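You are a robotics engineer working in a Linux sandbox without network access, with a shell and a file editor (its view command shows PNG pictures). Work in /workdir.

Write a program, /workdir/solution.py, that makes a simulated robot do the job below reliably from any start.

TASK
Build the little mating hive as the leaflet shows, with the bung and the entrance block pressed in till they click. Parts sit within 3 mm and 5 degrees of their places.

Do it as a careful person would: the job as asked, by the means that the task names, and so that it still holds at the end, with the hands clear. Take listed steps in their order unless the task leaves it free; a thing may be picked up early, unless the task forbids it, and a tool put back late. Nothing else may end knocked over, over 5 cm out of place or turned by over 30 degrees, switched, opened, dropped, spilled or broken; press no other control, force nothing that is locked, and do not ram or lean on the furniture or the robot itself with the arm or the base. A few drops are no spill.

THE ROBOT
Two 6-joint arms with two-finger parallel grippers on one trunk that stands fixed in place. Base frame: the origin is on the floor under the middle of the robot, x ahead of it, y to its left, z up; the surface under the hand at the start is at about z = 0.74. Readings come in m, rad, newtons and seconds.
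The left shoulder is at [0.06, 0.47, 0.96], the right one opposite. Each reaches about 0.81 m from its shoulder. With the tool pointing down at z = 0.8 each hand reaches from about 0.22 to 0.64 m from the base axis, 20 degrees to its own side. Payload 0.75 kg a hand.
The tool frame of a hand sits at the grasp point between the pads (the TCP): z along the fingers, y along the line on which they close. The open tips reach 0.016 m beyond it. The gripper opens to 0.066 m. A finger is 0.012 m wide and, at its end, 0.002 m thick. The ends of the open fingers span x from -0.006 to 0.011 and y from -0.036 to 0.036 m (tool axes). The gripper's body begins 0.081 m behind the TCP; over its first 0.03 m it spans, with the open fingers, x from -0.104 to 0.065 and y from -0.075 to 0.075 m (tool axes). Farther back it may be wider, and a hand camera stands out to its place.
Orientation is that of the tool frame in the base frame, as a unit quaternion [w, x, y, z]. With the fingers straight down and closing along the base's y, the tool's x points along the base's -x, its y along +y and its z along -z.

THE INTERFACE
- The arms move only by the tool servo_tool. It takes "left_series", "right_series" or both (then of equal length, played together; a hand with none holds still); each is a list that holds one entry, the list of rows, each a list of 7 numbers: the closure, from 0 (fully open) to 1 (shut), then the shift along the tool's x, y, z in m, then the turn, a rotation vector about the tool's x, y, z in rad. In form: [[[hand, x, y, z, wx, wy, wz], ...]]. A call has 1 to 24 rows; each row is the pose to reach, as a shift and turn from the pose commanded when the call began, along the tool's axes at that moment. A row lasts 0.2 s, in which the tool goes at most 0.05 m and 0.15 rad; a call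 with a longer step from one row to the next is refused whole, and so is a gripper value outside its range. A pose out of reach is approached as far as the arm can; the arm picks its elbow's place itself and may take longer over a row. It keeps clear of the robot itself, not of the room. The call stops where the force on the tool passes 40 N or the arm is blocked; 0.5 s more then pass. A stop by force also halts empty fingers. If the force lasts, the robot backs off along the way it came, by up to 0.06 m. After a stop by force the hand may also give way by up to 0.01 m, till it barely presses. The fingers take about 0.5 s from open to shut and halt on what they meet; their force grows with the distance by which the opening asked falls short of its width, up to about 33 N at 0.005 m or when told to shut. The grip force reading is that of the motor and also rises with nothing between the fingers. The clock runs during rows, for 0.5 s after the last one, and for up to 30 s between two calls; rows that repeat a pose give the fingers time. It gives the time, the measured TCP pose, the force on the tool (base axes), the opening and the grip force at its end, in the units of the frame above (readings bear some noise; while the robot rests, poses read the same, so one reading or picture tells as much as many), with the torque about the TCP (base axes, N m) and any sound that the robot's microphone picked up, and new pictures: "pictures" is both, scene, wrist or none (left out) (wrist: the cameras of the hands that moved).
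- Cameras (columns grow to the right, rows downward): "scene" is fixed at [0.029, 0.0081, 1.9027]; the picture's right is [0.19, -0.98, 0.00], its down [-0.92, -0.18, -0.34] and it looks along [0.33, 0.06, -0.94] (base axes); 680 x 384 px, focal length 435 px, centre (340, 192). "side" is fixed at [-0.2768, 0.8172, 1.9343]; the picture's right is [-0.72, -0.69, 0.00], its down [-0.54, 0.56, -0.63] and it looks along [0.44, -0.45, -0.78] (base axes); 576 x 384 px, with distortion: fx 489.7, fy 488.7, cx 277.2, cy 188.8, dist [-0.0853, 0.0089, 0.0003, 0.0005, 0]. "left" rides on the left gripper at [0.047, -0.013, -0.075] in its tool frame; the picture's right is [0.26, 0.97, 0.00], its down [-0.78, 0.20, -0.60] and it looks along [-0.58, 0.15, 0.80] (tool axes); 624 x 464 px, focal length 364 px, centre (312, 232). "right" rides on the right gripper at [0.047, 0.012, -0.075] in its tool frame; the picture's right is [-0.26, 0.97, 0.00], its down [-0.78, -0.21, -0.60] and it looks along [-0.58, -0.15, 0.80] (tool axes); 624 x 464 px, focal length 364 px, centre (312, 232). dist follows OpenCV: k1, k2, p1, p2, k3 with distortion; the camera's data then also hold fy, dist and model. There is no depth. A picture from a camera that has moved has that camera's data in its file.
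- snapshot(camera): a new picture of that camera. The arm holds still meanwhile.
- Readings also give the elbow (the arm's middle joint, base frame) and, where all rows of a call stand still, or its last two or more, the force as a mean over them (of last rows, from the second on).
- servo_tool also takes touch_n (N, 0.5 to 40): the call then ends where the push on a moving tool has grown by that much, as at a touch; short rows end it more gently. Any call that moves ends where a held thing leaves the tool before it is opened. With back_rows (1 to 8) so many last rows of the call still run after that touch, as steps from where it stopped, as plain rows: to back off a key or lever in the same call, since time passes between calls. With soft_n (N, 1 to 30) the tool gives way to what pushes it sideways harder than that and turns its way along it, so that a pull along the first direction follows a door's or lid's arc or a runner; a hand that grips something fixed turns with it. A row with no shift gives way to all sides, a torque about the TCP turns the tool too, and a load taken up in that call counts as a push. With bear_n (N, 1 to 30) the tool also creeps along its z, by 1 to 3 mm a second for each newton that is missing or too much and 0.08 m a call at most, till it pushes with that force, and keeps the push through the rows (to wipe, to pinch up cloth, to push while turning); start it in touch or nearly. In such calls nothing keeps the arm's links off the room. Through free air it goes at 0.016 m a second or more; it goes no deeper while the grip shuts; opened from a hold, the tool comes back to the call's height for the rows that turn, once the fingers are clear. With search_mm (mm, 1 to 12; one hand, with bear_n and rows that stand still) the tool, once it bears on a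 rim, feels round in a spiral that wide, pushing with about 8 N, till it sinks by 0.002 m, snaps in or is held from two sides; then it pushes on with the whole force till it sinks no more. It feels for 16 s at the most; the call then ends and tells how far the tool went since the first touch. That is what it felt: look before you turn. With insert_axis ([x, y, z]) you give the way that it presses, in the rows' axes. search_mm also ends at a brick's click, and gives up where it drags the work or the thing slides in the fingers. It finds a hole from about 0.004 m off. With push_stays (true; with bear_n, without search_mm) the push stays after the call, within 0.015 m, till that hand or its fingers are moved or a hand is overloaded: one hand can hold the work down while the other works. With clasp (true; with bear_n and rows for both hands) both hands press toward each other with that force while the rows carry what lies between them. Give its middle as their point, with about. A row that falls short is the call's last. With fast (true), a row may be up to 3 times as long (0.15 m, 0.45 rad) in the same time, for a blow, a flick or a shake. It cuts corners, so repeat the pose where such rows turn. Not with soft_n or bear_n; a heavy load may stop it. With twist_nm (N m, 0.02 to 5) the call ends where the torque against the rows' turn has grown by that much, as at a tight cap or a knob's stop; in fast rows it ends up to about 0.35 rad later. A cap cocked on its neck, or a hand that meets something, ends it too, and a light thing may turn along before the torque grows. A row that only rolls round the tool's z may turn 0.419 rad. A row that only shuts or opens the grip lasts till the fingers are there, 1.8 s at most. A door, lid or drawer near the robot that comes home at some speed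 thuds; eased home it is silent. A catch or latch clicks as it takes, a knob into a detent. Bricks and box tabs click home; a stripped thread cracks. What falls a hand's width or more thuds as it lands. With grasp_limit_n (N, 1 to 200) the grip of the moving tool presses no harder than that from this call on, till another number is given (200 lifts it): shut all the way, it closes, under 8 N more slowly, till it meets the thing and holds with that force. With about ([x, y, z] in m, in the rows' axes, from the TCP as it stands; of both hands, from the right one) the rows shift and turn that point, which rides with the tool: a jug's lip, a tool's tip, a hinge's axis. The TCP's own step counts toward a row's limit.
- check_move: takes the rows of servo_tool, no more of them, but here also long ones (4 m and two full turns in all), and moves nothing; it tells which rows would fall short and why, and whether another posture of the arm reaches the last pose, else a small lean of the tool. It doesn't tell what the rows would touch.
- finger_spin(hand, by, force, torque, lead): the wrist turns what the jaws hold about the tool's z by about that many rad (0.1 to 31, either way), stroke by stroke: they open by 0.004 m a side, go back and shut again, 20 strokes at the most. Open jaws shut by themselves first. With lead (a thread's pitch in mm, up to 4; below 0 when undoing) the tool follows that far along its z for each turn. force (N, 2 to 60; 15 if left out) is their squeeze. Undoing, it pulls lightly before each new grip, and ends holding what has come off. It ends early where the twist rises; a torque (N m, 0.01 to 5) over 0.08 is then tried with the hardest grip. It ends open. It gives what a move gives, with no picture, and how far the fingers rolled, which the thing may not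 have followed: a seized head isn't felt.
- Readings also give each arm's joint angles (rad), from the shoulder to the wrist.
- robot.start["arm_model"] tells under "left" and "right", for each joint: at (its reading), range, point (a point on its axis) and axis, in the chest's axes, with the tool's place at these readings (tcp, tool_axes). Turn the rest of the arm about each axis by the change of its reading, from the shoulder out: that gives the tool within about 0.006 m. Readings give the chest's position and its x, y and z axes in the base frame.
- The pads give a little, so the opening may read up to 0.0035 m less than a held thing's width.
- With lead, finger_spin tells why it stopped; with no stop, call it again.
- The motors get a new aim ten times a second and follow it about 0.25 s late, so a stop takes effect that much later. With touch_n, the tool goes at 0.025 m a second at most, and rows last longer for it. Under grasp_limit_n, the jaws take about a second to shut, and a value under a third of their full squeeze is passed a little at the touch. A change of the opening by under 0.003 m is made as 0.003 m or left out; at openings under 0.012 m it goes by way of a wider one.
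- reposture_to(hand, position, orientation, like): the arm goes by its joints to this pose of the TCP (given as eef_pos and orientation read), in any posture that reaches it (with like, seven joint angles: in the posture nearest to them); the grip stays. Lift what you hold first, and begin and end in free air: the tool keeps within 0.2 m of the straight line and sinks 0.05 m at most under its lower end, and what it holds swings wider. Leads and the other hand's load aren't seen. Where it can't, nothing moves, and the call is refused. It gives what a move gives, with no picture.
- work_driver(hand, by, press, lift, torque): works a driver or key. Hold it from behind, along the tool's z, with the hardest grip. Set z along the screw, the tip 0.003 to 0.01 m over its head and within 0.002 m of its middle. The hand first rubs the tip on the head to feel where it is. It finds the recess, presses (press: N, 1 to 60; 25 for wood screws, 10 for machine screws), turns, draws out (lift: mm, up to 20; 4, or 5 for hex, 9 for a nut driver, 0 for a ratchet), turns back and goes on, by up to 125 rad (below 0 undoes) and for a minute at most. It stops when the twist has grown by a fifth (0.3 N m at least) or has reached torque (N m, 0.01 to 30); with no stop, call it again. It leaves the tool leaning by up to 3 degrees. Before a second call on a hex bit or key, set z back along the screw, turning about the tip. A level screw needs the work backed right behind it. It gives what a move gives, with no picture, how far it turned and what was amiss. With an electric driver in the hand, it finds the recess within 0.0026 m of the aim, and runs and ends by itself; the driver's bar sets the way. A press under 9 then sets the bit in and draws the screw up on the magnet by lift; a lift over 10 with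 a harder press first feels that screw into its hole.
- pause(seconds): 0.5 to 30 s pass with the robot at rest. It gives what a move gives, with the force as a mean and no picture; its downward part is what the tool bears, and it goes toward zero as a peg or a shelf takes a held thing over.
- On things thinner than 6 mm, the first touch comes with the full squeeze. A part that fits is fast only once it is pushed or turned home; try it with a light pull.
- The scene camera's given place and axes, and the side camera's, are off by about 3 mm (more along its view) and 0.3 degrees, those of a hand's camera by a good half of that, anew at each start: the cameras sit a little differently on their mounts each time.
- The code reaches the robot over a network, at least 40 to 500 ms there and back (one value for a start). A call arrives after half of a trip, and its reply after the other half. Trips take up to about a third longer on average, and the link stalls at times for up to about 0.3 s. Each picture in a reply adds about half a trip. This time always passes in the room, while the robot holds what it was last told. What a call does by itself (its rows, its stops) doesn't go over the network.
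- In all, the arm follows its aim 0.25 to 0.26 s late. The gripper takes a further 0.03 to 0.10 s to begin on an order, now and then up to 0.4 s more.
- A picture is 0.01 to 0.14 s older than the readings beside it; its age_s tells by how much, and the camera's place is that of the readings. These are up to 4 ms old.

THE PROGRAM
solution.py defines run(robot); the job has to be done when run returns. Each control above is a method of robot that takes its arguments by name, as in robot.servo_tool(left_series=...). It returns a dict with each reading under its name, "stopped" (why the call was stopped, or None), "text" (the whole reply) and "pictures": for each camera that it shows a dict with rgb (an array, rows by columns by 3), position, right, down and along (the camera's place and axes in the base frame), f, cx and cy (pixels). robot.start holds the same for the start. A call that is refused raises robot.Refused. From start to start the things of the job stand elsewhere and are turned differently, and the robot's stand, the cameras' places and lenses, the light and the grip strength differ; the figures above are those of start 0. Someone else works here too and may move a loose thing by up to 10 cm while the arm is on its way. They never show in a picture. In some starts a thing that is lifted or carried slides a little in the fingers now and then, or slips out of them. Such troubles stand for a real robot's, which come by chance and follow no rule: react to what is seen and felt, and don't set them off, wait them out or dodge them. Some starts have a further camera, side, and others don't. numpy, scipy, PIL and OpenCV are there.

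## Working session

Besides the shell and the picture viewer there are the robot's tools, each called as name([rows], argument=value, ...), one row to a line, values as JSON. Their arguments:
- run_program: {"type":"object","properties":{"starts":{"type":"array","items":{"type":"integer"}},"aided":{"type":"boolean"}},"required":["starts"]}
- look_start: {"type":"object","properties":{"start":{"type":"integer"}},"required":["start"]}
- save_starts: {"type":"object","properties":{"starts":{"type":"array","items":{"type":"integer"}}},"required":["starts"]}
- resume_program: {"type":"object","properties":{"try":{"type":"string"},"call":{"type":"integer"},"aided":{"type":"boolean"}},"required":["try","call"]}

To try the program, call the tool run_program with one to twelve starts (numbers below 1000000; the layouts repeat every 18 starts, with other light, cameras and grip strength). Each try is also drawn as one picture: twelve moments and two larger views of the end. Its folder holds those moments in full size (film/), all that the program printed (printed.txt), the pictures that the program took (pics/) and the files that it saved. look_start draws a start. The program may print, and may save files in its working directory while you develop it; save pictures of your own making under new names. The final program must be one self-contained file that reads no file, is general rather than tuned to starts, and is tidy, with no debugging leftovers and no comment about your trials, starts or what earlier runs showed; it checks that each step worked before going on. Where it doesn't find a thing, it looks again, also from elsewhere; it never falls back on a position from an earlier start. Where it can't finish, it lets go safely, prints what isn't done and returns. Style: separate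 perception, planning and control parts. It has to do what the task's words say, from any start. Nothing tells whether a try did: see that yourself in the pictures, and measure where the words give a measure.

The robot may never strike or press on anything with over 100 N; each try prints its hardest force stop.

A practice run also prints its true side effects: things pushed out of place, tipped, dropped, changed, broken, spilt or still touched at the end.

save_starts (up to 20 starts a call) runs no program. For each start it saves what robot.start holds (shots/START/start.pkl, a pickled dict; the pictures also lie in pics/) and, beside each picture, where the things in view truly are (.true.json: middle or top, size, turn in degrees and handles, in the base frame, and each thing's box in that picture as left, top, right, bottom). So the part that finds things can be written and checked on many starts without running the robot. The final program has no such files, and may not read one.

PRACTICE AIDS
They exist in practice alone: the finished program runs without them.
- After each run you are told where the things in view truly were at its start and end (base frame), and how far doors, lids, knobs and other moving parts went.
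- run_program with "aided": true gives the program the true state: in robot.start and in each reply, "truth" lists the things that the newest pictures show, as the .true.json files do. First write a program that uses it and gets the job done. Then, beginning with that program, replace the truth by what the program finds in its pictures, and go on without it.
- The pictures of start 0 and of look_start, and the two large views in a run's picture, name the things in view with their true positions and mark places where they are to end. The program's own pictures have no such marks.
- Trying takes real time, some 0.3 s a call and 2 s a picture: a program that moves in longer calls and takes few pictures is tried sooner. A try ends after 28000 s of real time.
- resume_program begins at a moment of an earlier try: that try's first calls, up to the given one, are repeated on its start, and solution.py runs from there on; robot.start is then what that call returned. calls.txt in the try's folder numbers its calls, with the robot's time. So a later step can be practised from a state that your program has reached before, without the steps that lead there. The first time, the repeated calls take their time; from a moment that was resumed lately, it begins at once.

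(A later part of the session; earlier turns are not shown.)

View /workdir/view/w.png

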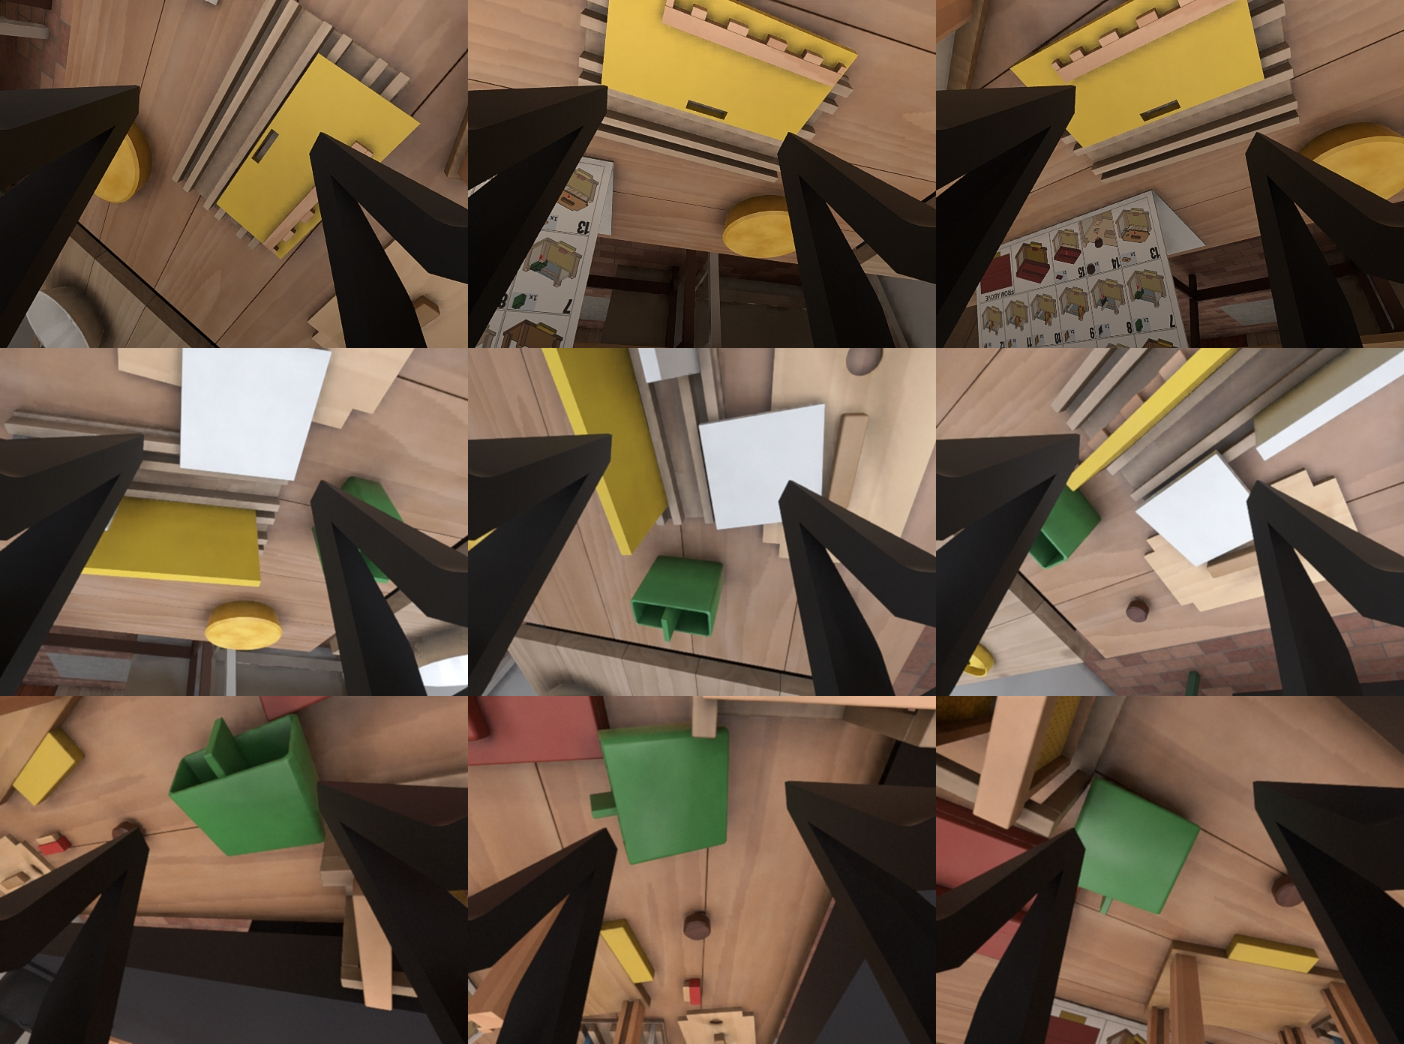

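```bash
cd /workdir; ls dev dev/src; wc -l dev/src/*
```

```text
dev:
an1.py
an2.py
an3.py
an4.py
an5.py
an6.py
an7.py
an8.py
an9.py
build.sh
carve.npz
core.py
crop.py
e28.py
e28b.py
e28c.py
e29.py
e29b.py
e29c.py
ed.py
ex1.py
ex2.py
ex3.py
exlib.py
hooks.py
items.pkl
kin.py
lay.py
lf.py
lg.sh
lib.py
mk.sh
ov.py
pics.py
plan_test.py
s1.py
s2.py
s3.py
s4.py
s_sync.py
scrop.py
shapes.py
sm.sh
sol.py
src
src_027
src_029
src_030
src_032
src_v1
st_blk.py
st_off.py
st_tip.py
st_view.py
t1.py
t_cal.py
t_carve.py
t_edge.py
t_gl.py
t_gr.py
t_held.py
t_hold.py
t_hold2.py
t_hold3.py
t_hull.py
t_lean.py
t_lift.py
t_off.py
t_route.py
t_route2.py
t_sag.py
t_seq.py
t_sync.py
t_tum.py
t_view.py
tipsonly.py
top.py
truth.py
viz.py
zoom.py

dev/src:
10_geometry.py
20_models.py
30_perception.py
35_survey.py
40_planning.py
45_plans.py
50_control.py
60_lookout.py
62_handling.py
64_fitting.py
66_job.py
   104 dev/src/10_geometry.py
   253 dev/src/20_models.py
   452 dev/src/30_perception.py
   181 dev/src/35_survey.py
   144 dev/src/40_planning.py
   419 dev/src/45_plans.py
   226 dev/src/50_control.py
   268 dev/src/60_lookout.py
   178 dev/src/62_handling.py
   346 dev/src/64_fitting.py
   168 dev/src/66_job.py
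  2739 total
```

```bash
cd /workdir/dev; cat src/35_survey.py; cat t_tum.py
```

```text
# Each material's red, green and blue as a multiple of the table's.
COLOURS = {'pine': (1.18, 1.21, 1.17), 'beech': (1.41, 1.47, 1.5), 'yellow': (1.27, 1.38, 0.89),
           'red': (0.99, 0.68, 0.77), 'green': (0.34, 0.67, 0.53), 'blue': (0.79, 1.14, 1.51),
           'white': (1.44, 1.74, 2.08), 'brown': (0.69, 0.66, 0.76), 'shade': (0.77, 0.77, 0.8),
           'grey': (1.09, 1.16, 1.24)}


def tones(rgb):
    """Brightness, redness and yellowness on a log scale."""
    axes = np.array([(1 / 3, 1 / 3, 1 / 3), (3, -3, 0), (0, 3, -3)], 'f4')
    return np.log(np.minimum(rgb, 255, dtype='f4') + 10) @ axes.T


def spots_from_above(shape, at):
    """Points spread over what shows of a shape in some pose from above, and their materials."""
    corners = apply(at, shape.corners)
    shares = np.array(list(itertools.product(np.arange(0.06, 1, 0.11), np.arange(0.06, 1, 0.11), [1])))
    starts = corners.min(0) + shares * np.ptp(corners, axis=0)
    enter, leave = ray_spans(apply(inverse(at), starts), -at[2, :3], shape.body)
    depths = np.where(enter < leave, enter, np.inf)
    hit = np.isfinite(depths.min(1))
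    return starts[hit] - np.outer(depths[hit].min(1), [0, 0, 1]), np.array(shape.paints)[depths[hit].argmin(1)]


class Template:
    """What shows of a thing and its riders from above: spots of colour and level edges.

    rest is the thing's pose over a point of the table; it stands upright there if that is left out.
    """

    def __init__(self, world, thing, rest=None):
        self.rest = shift(z=-thing.shape.bounds[2, 0]) if rest is None else rest
        group = [(part.shape, self.rest @ world.relative(part, thing)) for part in [thing] + world.riders(thing)]

        def shows(points, covers):
            clear, eye = np.ones(len(points), bool), np.array([0, 0, 50.0])
            for shape, at in covers:
                clear &= ~crosses_boxes(eye, apply(inverse(at), points) - eye, shape.solids + [5e-4, -5e-4])
            return clear

        spots = np.concatenate([apply(at, shape.spots) for shape, at in group])
        materials = np.concatenate([shape.materials for shape, _ in group])
        if rest is not None:
            spots, materials = spots_from_above(thing.shape, rest)
        keep = shows(spots, group[1:]) & np.isin(materials, list(COLOURS))
        self.spots, self.materials = spots[keep], materials[keep]
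        kinds, index, counts = np.unique(self.materials, return_inverse=True, return_counts=True)
        self.weights = 1 / counts[index] / len(kinds)

        ends = np.concatenate([apply(at, shape.pieces) for shape, at in group])
        middles, along = ends.mean(1), ends[:, 1] - ends[:, 0]
        on_top = np.abs(middles[:, 2:] - self.spots[:, 2]).min(1) < 0.003
        lengths = np.cumsum(np.hypot(*along.T[:2]) * on_top * shows(middles, group))
        chosen = np.searchsorted(lengths, (np.arange(96) + 0.5) / 96 * lengths[-1])
        self.edges, self.headings = middles[chosen], np.arctan2(*along[chosen].T[1::-1])
        self.radius = np.hypot(*self.edges.T[:2]).max()


class Survey:
    """A picture laid out over the table's plan, to find things wherever they lie."""

    CELL, BORDER = 0.003, 56
    ZONE = np.array([(0.2, 0.74), (-0.46, 0.76)])

    def __init__(self, picture, camera):
        self.picture, self.camera = picture, camera
        self.xs, self.ys = (np.arange(low / self.CELL - self.BORDER, high / self.CELL + self.BORDER) * self.CELL
                            for low, high in self.ZONE)
        self.inner = (slice(self.BORDER, -self.BORDER),) * 2
        self.image = picture.rgb.astype('f4')
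        coarser = self.CELL * picture.focal / (camera[2, 3] - TABLE)
        if coarser > 1.5:
            self.image = cv2.GaussianBlur(self.image, (0, 0), 0.4 * coarser)
        self.maps = {}
        colours, seen = self._layer(0.0)
        middle = (slice(self.BORDER + 40, -self.BORDER - 10), slice(self.BORDER + 30, -self.BORDER - 50))
        self.table = np.median(colours[middle][seen[middle]] if seen[middle].any() else colours[0], axis=0)

    def _layer(self, height):
        grid = np.stack(np.broadcast_arrays(self.xs[:, None], self.ys, TABLE + height), -1)
        pixels = self.picture.project(self.camera, grid)[0].astype('f4')
        seen = ((pixels > 1) & (pixels < self.picture.size - 2)).all(-1)
        return cv2.remap(self.image, np.clip(pixels, -9, 9999), None, cv2.INTER_LINEAR), seen

    def _map(self, height, material=None):
        """How like a material each cell is; with none, its edge's doubled heading as a complex number."""
        key = round(height / 0.004), material
        if key not in self.maps:
            colours, seen = self._layer(0.004 * key[0])
            colours = tones(colours)
            if material:
                colour = tones((self.table + 10) * COLOURS[material] - 10)
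                spread = 0.3 * ((colour - tones(self.table)) ** 2).sum() + 0.02
                values = np.exp(-((colours - colour) ** 2).sum(-1) / spread)
            else:
                gx, gy = (cv2.Sobel(colours, -1, *order, scale=1 / 4) for order in ((0, 1), (1, 0)))
                values = ((gy - 1j * gx) ** 2).sum(-1) / ((gx ** 2 + gy ** 2).sum(-1) + 0.025)
            self.maps[key] = values * seen
        return self.maps[key]

    def table_edges(self, near, left):
        """The table's front x and left y, looking outward from those that it is known to reach."""
        colours, seen = self._layer(0.0)
        unlike = np.linalg.norm(tones(colours) - tones(self.table), axis=2) + ~seen
        i, j = np.searchsorted(self.xs, near), np.searchsorted(self.ys, left)
        edges = []
        for lines in (unlike[i::-1, self.BORDER + 20:j], unlike[i:i + 70, j:].T):
            off = np.percentile(lines, 35, axis=1) > 0.24
            edges.append(self.CELL * max(np.argmax(np.r_[off[:-2] & off[1:-1] & off[2:], True]) - 2, 0))
        return near - edges[0], left + edges[1]

    def find(self, template, allowed):
        """The best score and pose for a template, its origin where `allowed(points)` says it may be."""
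        places = np.stack(np.broadcast_arrays(self.xs[:, None], self.ys, TABLE), -1)[self.inner]
        free = allowed(places)
        if not free.any():
            return -np.inf, None
        left, top, columns, rows = cv2.boundingRect(free.astype('u1'))
        window = np.s_[top:top + rows, left:left + columns]
        places, barred = places[window], np.where(free[window], 0, -9).astype('f4')
        spots = [self._map(z, m) * np.float32(0.5 * w)
                 for z, m, w in zip(template.spots[:, 2], template.materials, template.weights)]
        edges = [self._map(z) for z in template.edges[:, 2]]
        best, corner = (-np.inf, None), np.add((top, left), self.BORDER)
        for yaw in np.linspace(-np.pi, np.pi, int(max(1200 * template.radius, 48)), endpoint=False):
            cells = [np.round(apply(turn(2, yaw), points)[:, :2] / self.CELL).astype(int) + corner
                     for points in (template.spots, template.edges)]
            score = barred.copy()
            for values, (i, j) in zip(spots, cells[0]):
                score += values[i:i + rows, j:j + columns]
            a, b = np.nonzero(score > max(0.6 * score.max(), best[0] - 0.5))
            score = score[a, b]
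            for values, (i, j), heading in zip(edges, cells[1], template.headings):
                score += 0.5 / len(edges) * (values[a + i, b + j] * np.exp(-2j * (heading + yaw))).real
            if len(score) and score.max() > best[0]:
                best = score.max(), on_table(*places[a, b][score.argmax(), :2], yaw) @ template.rest
        return best


def upright(thing, at):
    """The pose in which a part stands on the table under a pose, turned the same way."""
    return on_table(*at[:2, 3], yaw_of(at)) @ shift(z=-thing.shape.bounds[2, 0])


def fall_odds(world, thing, last):
    """How likely a part is to have fallen to where it is taken to be: not into other things, nor turned over."""
    at, shape = world.pose(thing), thing.shape
    points = apply(at, skin(shape.body, 0.02))
    depths = [-box_distance(apply(inverse(world.pose(other)), points), other.shape.body)
              for other in world.known() if other is not thing]
    is_free = np.mean(np.max(depths, axis=0) > 0.001) < 0.15 and points[:, 2].min() > TABLE - 0.012
    return is_free * (1 - 0.1 * np.linalg.norm(difference(at, last)[3:]))


def tumbled_guesses(world, thing, survey, last):
    """The poses near its last one in which a picture may show a part, on any side and at any height."""
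    shape, found = thing.shape, []
    twins = [world.pose(other) @ shape.middle for other in world.known() if other.kind == thing.kind]
    attitudes = [np.eye(4), turn(0, np.pi)] + [turn(axis, k * np.pi / 4) for axis in (0, 1) for k in (-2, -1, 1, 2)]

    def allowed(points):
        away = np.linalg.norm(points[..., None, :2] - np.array([last @ shape.middle] + twins)[:, :2, 3], axis=-1)
        return (away[..., 0] < 0.2) & (away[..., 1:] > 0.015).all(-1)

    world.put(thing, None, last, np.zeros(6))
    for attitude, height in itertools.product(attitudes, (0, 0.02, 0.06, 0.11)):
        rest = attitude @ inverse(shape.middle)
        rest = shift(z=height - apply(rest, shape.corners)[:, 2].min()) @ rest
        score, at = survey.find(Template(world, thing, rest), allowed)
        found.append((score - 0.5 * height, at))
    world.forget(thing)
    guesses = []
    for _, at in sorted(found, key=lambda entry: -entry[0]):
        about = shift(*(at @ shape.middle)[:3, 3])
        for guess in about @ turn(2, np.array([0, np.pi])) @ inverse(about) @ at:
            offs = [difference(guess @ shape.middle, other @ shape.middle) for other in guesses]
            if all(np.linalg.norm(off / ([0.03] * 3 + [0.4] * 3)) > 1 for off in offs):
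                guesses.append(guess)
    return guesses[:16]


from lib import *
import time,copy
ims=[]
for r,ck,name,ns in (('024_start23','ck0201','front wall',(204,206,208)),('028_start20','ck0206','left wall',(208,210,212)),('026_start12','ck0037','feeder',(44,46,48))):
    r='/workdir/runs/'+r; row=[]
    for n in ns:
        w=upgrade(world_at(r,ck)); t=w[name]; last=t.last_seen; p=at_call(w,r,n); t0=time.time()
        g=tumbled_guesses(w,t,Survey(p,w.camera(p)),last); t1=time.time()
        m=w.search([t],[p],None,g,TUMBLED,t.shape.middle,lambda: fall_odds(w,t,last))
        at=w.pose(t)@t.shape.middle if m else g[0]@t.shape.middle
        print(name,n,'%.0f'%m,'mid',at[:3,3]*1e3,'up',at[2,:3]*100,'z axis',at[:3,2]*100,'guess no',[k for k,x in enumerate(g) if x is t.local],'%.0fs %.0fs'%(t1-t0,time.time()-t1),flush=True)
        if not m: w.put(t,None,g[0],TUMBLED)
        else: pickle.dump((w.pose(t)),open('/tmp/tum_%s_%d.pkl'%(name[:4],n),'wb'))
        row.append(cv2.resize(draw(w,p,[t])[...,::-1],(468,348),interpolation=cv2.INTER_AREA))
    ims.append(np.hstack(row))
cv2.imwrite('/workdir/view/w.png',np.vstack(ims))
```

```bash
cd /workdir/dev; cat src/10_geometry.py src/20_models.py
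```

```text
"""Builds the little mating hive with two soft arms and their cameras.

The hive floor is drawn to a station near the left arm, which fits every part
in the leaflet's order. The right arm hands it what it cannot reach, watches
each fit from the side and backs the hive while the entrance block is pressed.

Parts of this file: geometry, models, perception, planning, control, the job.
Lengths are metres, except in the shape tables, which are millimetres.
"""
import contextlib
import functools
import heapq
import itertools

import cv2
import numpy as np
from scipy.spatial.transform import Rotation


# ============================================================ geometry

def pose(rotation=None, position=(0, 0, 0)):
    """A 4x4 pose, or a stack of them."""
    rotation = np.eye(3) if rotation is None else np.asarray(rotation)
    position = np.asarray(position, float)
    out = np.zeros(np.broadcast_shapes(rotation.shape[:-2], position.shape[:-1]) + (4, 4))
    out[..., :3, :3], out[..., :3, 3], out[..., 3, 3] = rotation, position, 1
    return out


def turn(axis, angle):
    """The pose that turns about x, y or z (axis 0, 1 or 2)."""
    i, j = (axis + 1) % 3, (axis + 2) % 3
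    out = np.zeros(np.shape(angle) + (4, 4))
    out[..., axis, axis] = out[..., 3, 3] = 1
    out[..., i, i] = out[..., j, j] = np.cos(angle)
    out[..., j, i] = np.sin(angle)
    out[..., i, j] = -np.sin(angle)
    return out


def shift(x=0.0, y=0.0, z=0.0):
    return pose(None, np.stack(np.broadcast_arrays(x, y, z), -1))


def mm(x=0.0, y=0.0, z=0.0):
    return shift(x / 1000, y / 1000, z / 1000)


def inverse(T):
    back = np.swapaxes(T[..., :3, :3], -1, -2)
    return pose(back, -(back @ T[..., :3, 3:])[..., 0])


def apply(T, points):
    return np.asarray(points) @ np.swapaxes(T[..., :3, :3], -1, -2) + T[..., None, :3, 3]


def from_vector(v):
    """The pose given by a shift and a rotation vector."""
    return pose(Rotation.from_rotvec(v[3:]).as_matrix(), v[:3])


def to_vector(T):
    return np.r_[T[:3, 3], Rotation.from_matrix(T[:3, :3]).as_rotvec()]


def difference(goal, now):
    """The shift and rotation vector, in base axes, from one pose to another."""
    return to_vector(pose(goal[:3, :3] @ now[:3, :3].T, goal[:3, 3] - now[:3, 3]))


def blend(start, end, share):
    step = difference(end, start) * share
    return pose(from_vector(step)[:3, :3] @ start[:3, :3], start[:3, 3] + step[:3])


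def line(start, end, step=0.01):
    """Poses from start to end, the start left out."""
    way = difference(end, start)
    count = int(max(np.linalg.norm(way[:3]), 0.15 * np.linalg.norm(way[3:])) / step) + 1
    return np.array([blend(start, end, (k + 1) / count) for k in range(count)])


def adjoint(T):
    """Carries a small motion given in the frame T into T's parent frame."""
    out = np.zeros((6, 6))
    out[:3, :3] = out[3:, 3:] = T[:3, :3]
    out[:3, 3:] = np.cross(T[:3, 3], T[:3, :3].T).T
    return out


def yaw_of(T):
    return np.arctan2(T[..., 1, 0], T[..., 0, 0])


def wrap(angle):
    return (angle + np.pi) % (2 * np.pi) - np.pi


def on_table(x, y, yaw):
    return shift(x, y, TABLE) @ turn(2, yaw)


# ============================================================ models

TABLE = 0.74
HANDS = ('left', 'right')
DOWN = np.diag([-1.0, 1.0, -1.0, 1.0])

# The robot's platform and its trunk.
ROBOT_BOXES = np.array([[(-0.5, 0.194), (-0.7, 0.7), (0.795, 0.835)],
                        [(-0.2, 0.07), (-0.07, 0.07), (0.0, 2.0)]])


class Shape:
    """A part made of boxes and round pieces, with the edges a camera can see.

    boxes: (x0, x1, y0, y1, z0, z1, material); material None cuts away.
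    rounds: (radius, z0, z1) about the z axis.  rings: (x, radius, z) edges.
    bulk: coarser boxes for collision tests, if the boxes are too many.
    spots: (x, y, z, material) colours seen from above, besides those of the boxes' tops.
    blunt: (x, y) half sizes within which the edges are rounded and count for less.
    """

    PIECE = 12

    def __init__(self, boxes=(), rounds=(), rings=(), bulk=None, spots=(), blunt=(0, 0), upright_edges=True):
        spans = np.sort(np.array([b[:6] for b in boxes], float).reshape(-1, 3, 2))
        edges = self._box_edges(spans, [b[6] for b in boxes]) if boxes else []
        edges = [e for e in edges if upright_edges or e[0, 2] == e[1, 2]]
        pieces, owners = [], []
        for number, (a, b) in enumerate(edges):
            cuts = np.linspace(a, b, int(np.ceil(np.linalg.norm(b - a) / self.PIECE)) + 1)
            pieces += zip(cuts[:-1], cuts[1:])
            owners += [number] * (len(cuts) - 1)
        for number, (x, radius, z) in enumerate(rings):
            for k, a in enumerate(np.arange(16) * np.pi / 8):
                middle = np.array([x + radius * np.cos(a), radius * np.sin(a), z])
                half = np.array([-np.sin(a), np.cos(a), 0]) * radius * 0.15
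                pieces.append((middle - half, middle + half))
                owners.append(len(edges) + 4 * number + k // 4)
        self.pieces, self.owners = np.array(pieces) / 1000, np.array(owners)
        self.sharpness = np.where((np.abs(pieces)[..., :2] < blunt).all((1, 2)), 0.25, 1)
        self.solids = spans[[b[6] is not None for b in boxes]] / 1000
        self.rounds = np.array(rounds, float).reshape(-1, 3) / 1000
        self.bulk = self.solids if bulk is None else np.sort(np.reshape(bulk, (-1, 3, 2))) / 1000
        self.body, self.paints = (self.solids, [b[6] for b in boxes if b[6]]) if boxes else (self.bulk, [spots[0][3]])
        self.bounds = np.stack([self.bulk[..., 0].min(0), self.bulk[..., 1].max(0)], -1)
        self.skin, self.corners = skin(self.bulk), np.array(list(itertools.product(*self.bounds)))
        self.middle, spots = shift(*self.bounds.mean(1)), list(spots)
        for (xs, ys, zs), box in zip(spans, boxes):
            across = [np.linspace(*s, 2 * int(np.ptp(s) ** 0.5 / 4 + 1) + 1)[1::2] for s in (xs, ys)]
            spots += [(x, y, zs[1], box[6]) for x, y in itertools.product(*across) if box[6]]
        self.spots, self.materials = np.array([s[:3] for s in spots]) / 1000, [s[3] for s in spots]

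    @staticmethod
    def _box_edges(spans, materials):
        """Edges of the union of the boxes, and seams between materials."""
        grid = [np.unique(spans[:, a]) for a in range(3)]
        names = [None] + sorted({m for m in materials if m})
        cells = np.zeros([len(g) + 1 for g in grid], int)
        for span, material in zip(spans, materials):
            where = tuple(slice(*(np.searchsorted(grid[a], span[a]) + 1)) for a in range(3))
            cells[where] = names.index(material)
        edges = []
        for axis in range(3):
            u, v = [k for k in range(3) if k != axis]
            c = cells.transpose(u, v, axis)
            a, b, d, e = c[:-1, :-1], c[1:, :-1], c[1:, 1:], c[:-1, 1:]
            flat = ((a == b) & (d == e)) | ((a == e) & (b == d))
            kind = (~flat & (a * b * d * e == 0)) * (1 + a + 8 * b + 64 * d + 512 * e)
            for i, j in zip(*np.nonzero(kind.any(2))):
                breaks = np.nonzero(np.diff(kind[i, j]))[0]
                for k0, k1 in zip(breaks[:-1], breaks[1:]):
                    if kind[i, j, k0 + 1]:
                        edge = np.zeros((2, 3))
                        edge[:, u], edge[:, v] = grid[u][i], grid[v][j]
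                        edge[:, axis] = grid[axis][[k0, k1]]
                        edges.append(edge)
        return edges


def skin(boxes, step=0.024):
    """Points spread over the faces of some boxes."""
    points = []
    for box in boxes:
        axes = [np.linspace(low, high, int((high - low) / step) + 2) for low, high in box]
        grid = np.stack(np.meshgrid(*axes), -1).reshape(-1, 3)
        points.append(grid[((grid == box[:, 0]) | (grid == box[:, 1])).any(1)])
    return np.concatenate(points)


CORNERS = list(itertools.product((-1, 1), (-1, 1)))


def floor_shape():
    base = [(-125, 125, -78, 78, 0, 15, 'pine'), (-55, 55, -108, -78, 0, 14, 'yellow')]
    post = [(99, 120.1, 51.7, 72.9), (94, 99, 64.9, 72.9), (112.1, 120.1, 46.8, 51.7),
            (94, 101.9, 46.8, 51.7), (94, 99, 51.7, 54.7)]
    posts = [(i * a, i * b, j * c, j * d, 15, 140, 'beech')
             for i, j in CORNERS for a, b, c, d in post]
    bulk = [b[:6] for b in base] + [(i * 94, i * 120, j * 47, j * 73, 15, 140) for i, j in CORNERS]
    return Shape(base + posts, bulk=bulk)


def long_wall_shape(inward, paint, cuts=()):
    y0, y1 = inward * 4.5, inward * 12.5
    teeth = [(-92, -87), (-69.3, -53.9), (-36.3, -20.9), (-3.3, 12.3), (29.8, 40.2), (53.9, 59)]
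    boxes = [(-98, 98, -4.5, 4.5, 0, 100, paint), (-92, 59, y0, y1, 72, 84, 'beech')]
    boxes += [(a, b, y0, y1, 84, 89.7, 'beech') for a, b in teeth]
    return Shape(boxes + list(cuts), bulk=[boxes[0][:6], (-92, 59, y0, y1, 72, 90)])


def rack_shape():
    rails = [(-121, 121, y + s * 5.5, y + s * 14.7, 8, 22, 'grey')
             for y in (-56, 0, 56) for s in (-1, 1)]
    return Shape([(-122, 122, -74, 74, 0, 8, 'grey')] + rails, bulk=[(-122, 122, -74, 74, 0, 22)])


def holder_shape():
    rails = [(-118, 118, s * 47, s * 58, 85, 96, 'grey') for s in (-1, 1)]
    legs = [(i * 107, i * 118, j * 47, j * 58, 6, 85, 'grey') for i, j in CORNERS]
    return Shape([(-118, 118, -58, 58, 0, 6, 'grey')] + rails + legs)


def frame_shape():
    top = (-8, 8, -54, 54, -14, 0, 'beech')
    bars = [(-8, 8, s * 37, s * 44, -90, -14, 'beech') for s in (-1, 1)]
    bars += [(-8, 8, -44, 44, -90, -83, 'beech'), (-1.5, 1.5, -37, 37, -83, -14, 'wax')]
    return Shape([top] + bars, bulk=[top[:6], (-8, 8, -44, 44, -90, -14)])


SHAPES = {
    'floor': floor_shape(),
    'rack': rack_shape(),
    'holder': holder_shape(),
    'back wall': long_wall_shape(-1, 'blue'),
    'front wall': long_wall_shape(1, 'yellow', [(-20.3, 20.3, -4.5, 4.5, 3.2, 13.2, None)]),
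    'end wall': Shape([(-51, 51, -4.5, 4.5, 0, 100, 'white')]),
    'block': Shape([(-24, 24, -16, 0, 0, 16, 'red'), (-19.7, 19.7, 0, 9, 4, 12.2, 'pine')]),
    'feeder': Shape([(-20, 20, -44, 44, 0, 80, 'green'), (-17.7, 17.7, -41.7, 41.7, 3, 80, None),
                     (-17, 17, -3, 3, 3, 96, 'green')], upright_edges=False,
                    spots=[(15 * i, 39 * j, z, 'green') for i, j in CORNERS for z in (0, 80)]),
    'excluder': Shape([(-6, 6, -54, 54, -14, 0, 'white'), (-2, 2, -46, 46, -97, -14, 'steel')]),
    'frame': frame_shape(),
    'crown': Shape([(-111, 111, -45.5, 45.5, 0, 8, 'pine'), (-92.5, 92.5, -64, 64, 0, 8, 'pine'),
                    (-38.5, 38.5, -8.6, 8.6, 8, 22, 'beech')],
                   rings=[(78, 12.4, 8)], spots=[(78, 0, 8, 'shade')]),
    'bung': Shape(rounds=[(15.6, 7.6, 19.4), (13.6, 19.4, 21.4), (11.8, 0, 7.6)],
                  rings=[(0, 13.8, 21.5), (0, 15.75, 19.5), (0, 15.75, 7.5)],
                  bulk=[(-14, 14, -14, 14, 0, 21.5)],
                  spots=[(6 * i, 6 * j, 21.5, 'brown') for i, j in CORNERS]),
    'roof': Shape([(-128.5, 128.5, -81.5, 81.5, 0, 28.7, 'red'),
                   (-109, 109, -10.2, 10.2, 28.7, 45.5, 'red')], blunt=(110, 11)),
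}

# The leaflet's steps: name, shape, and place on the floor (x to the right, y to the back).
QUARTER = turn(2, np.pi / 2)
LEAFLET = [
    ('back wall', 'back wall', mm(0, 59.8, 15.8)),
    ('left wall', 'end wall', mm(-107, 0, 15.8) @ QUARTER),
    ('right wall', 'end wall', mm(107, 0, 15.8) @ QUARTER),
    ('front wall', 'front wall', mm(0, -59.8, 15.8)),
    ('block', 'block', mm(0, -64.3, 15.8)),
    ('feeder', 'feeder', mm(78, 0, 15.8)),
    ('excluder', 'excluder', mm(47, 0, 113.8)),
    ('frame 1', 'frame', mm(-78, 0, 113.8)),
    ('frame 2', 'frame', mm(-45, 0, 113.8)),
    ('frame 3', 'frame', mm(-12, 0, 113.8)),
    ('frame 4', 'frame', mm(21, 0, 113.8)),
    ('crown', 'crown', mm(0, 0, 115.8)),
    ('bung', 'bung', mm(78, 0, 116.5)),
    ('roof', 'roof', mm(0, 0, 122)),
]
KINDS = {name: kind for name, kind, _ in LEAFLET}
PLACES = {name: place for name, _, place in LEAFLET}

# The slots of the two stands in which parts are delivered.
SLOTS = {
    'back wall': ('rack', mm(0, 56, 8)),
    'front wall': ('rack', mm(0, 0, 8)),
    'left wall': ('rack', mm(-68, -56, 8)),
    'right wall': ('rack', mm(68, -56, 8)),
    'excluder': ('holder', mm(94, 0, 110)),
    'frame 1': ('holder', mm(47, 0, 110)),
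    'frame 2': ('holder', mm(0, 0, 110)),
    'frame 3': ('holder', mm(-47, 0, 110)),
    'frame 4': ('holder', mm(-94, 0, 110)),
}

# The gripper in its tool frame: a finger is a stack of (z0, z1, x0, x1, thickness).
FULL_OPENING = 0.066
FINGER = np.array([(6, 16, -4, 9, 5), (-4, 6, -9, 12, 8), (-16, -4, -14, 16, 13),
                   (-30, -16, -21, 23, 19), (-52, -30, -30, 31, 25), (-76, -52, -23, 23, 25)]) / 1000
HAND_BOXES = np.array([(-26, 26, -76, 76, -102, -76), (44, 68, -26, 26, -90, -62),
                       (-108, -45, -30, 30, -138, -93), (-45, 45, -26, 26, -135, -84),
                       (-32, 32, -32, 32, -200, -135)]).reshape(-1, 3, 2) / 1000

# What a finger hides, more closely: a wedge bounded by planes (normal, distance), and its root.
FINGER_WEDGE = np.array([(0, -1, 0, 0.3), (0, -1, -0.08, 0.8), (0, 0, 1, 17), (0, 0, -1, 76), (1, 0.25, 0.32, 15),
                         (-1, 0.25, 0.32, 9), (0, 1, 0.36, 9), (0, 1, 0, 27), (1, 0, 0, 32)]) * [1, 1, 1, 0.001]
FINGER_ROOT = np.array([[(-26, 24.5), (12, 34), (-76, -42)]]) / 1000


def gripper_boxes(opening):
    fingers = [[(x0, x1), sorted((s * opening / 2, s * (opening / 2 + thickness))), (z0, z1)]
               for s in (-1, 1) for z0, z1, x0, x1, thickness in FINGER]
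    return np.concatenate([fingers, HAND_BOXES])


class Kinematics:
    """Forward and inverse kinematics of one arm, for single poses or stacks."""

    UPPER, FORE, HAND = (0.0596, 0.3), 0.3, 0.1997
    LOW = np.array([-2.9, -1.7, 0.3, -2.85, 0.05, -2.85])
    HIGH = np.array([2.9, 1.15, 2.95, 2.85, 2.1, 2.85])

    def __init__(self, hand):
        self.sign = -1 if hand == 'left' else 1
        self.shoulder = np.array([0.06, -0.47 * self.sign, 0.96])

    def frames(self, q):
        """The frames of the six joints and of the tool."""
        q = np.moveaxis(np.asarray(q, float), -1, 0)
        links = [turn(2, self.sign * q[0]), turn(1, q[1]),
                 shift(self.UPPER[0], 0, self.UPPER[1]) @ turn(1, q[2]), turn(2, self.sign * q[3]),
                 shift(z=self.FORE) @ turn(1, q[4]), turn(2, self.sign * q[5]), shift(z=self.HAND)]
        return list(itertools.accumulate(links, np.matmul, initial=shift(*self.shoulder)))[1:]

    def forward(self, q):
        return self.frames(q)[-1]

    def jacobian(self, q, at=None):
        """The motion of a point on the hand, the TCP if left out, for each joint."""
        frames = self.frames(q)
        at = frames[-1][:3, 3] if at is None else at
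        axes = [f[:3, k] * (self.sign if k == 2 else 1) for f, k in zip(frames, (2, 1, 1, 2, 1, 2))]
        return np.array([np.r_[np.cross(a, at - f[:3, 3]), a] for a, f in zip(axes, frames)]).T

    def inverse(self, T):
        """Joint angles for tool poses; NaN where the arm doesn't reach."""
        x, y, z = np.moveaxis(T[..., :3, 3] - self.HAND * T[..., :3, 2] - self.shoulder, -1, 0)
        upper, bend = np.hypot(*self.UPPER), np.arctan2(*self.UPPER)
        cosine = (x * x + y * y + z * z - upper ** 2 - self.FORE ** 2) / (2 * upper * self.FORE)
        elbow = np.arccos(np.clip(cosine, -1, 1))
        lift = np.arctan2(np.hypot(x, y), z) - np.arctan2(self.FORE * np.sin(elbow),
                                                          upper + self.FORE * np.cos(elbow))
        waist = np.arctan2(y, x)
        M = np.swapaxes(turn(2, waist) @ turn(1, lift + elbow), -1, -2) @ T
        q = np.stack([self.sign * waist, lift - bend, elbow + bend,
                      self.sign * np.arctan2(M[..., 1, 2], M[..., 0, 2]),
                      np.arccos(np.clip(M[..., 2, 2], -1, 1)),
                      self.sign * np.arctan2(M[..., 2, 1], -M[..., 2, 0])], -1)
        return np.where(((q > self.LOW) & (q < self.HIGH)).all(-1, keepdims=True), q, np.nan)
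```

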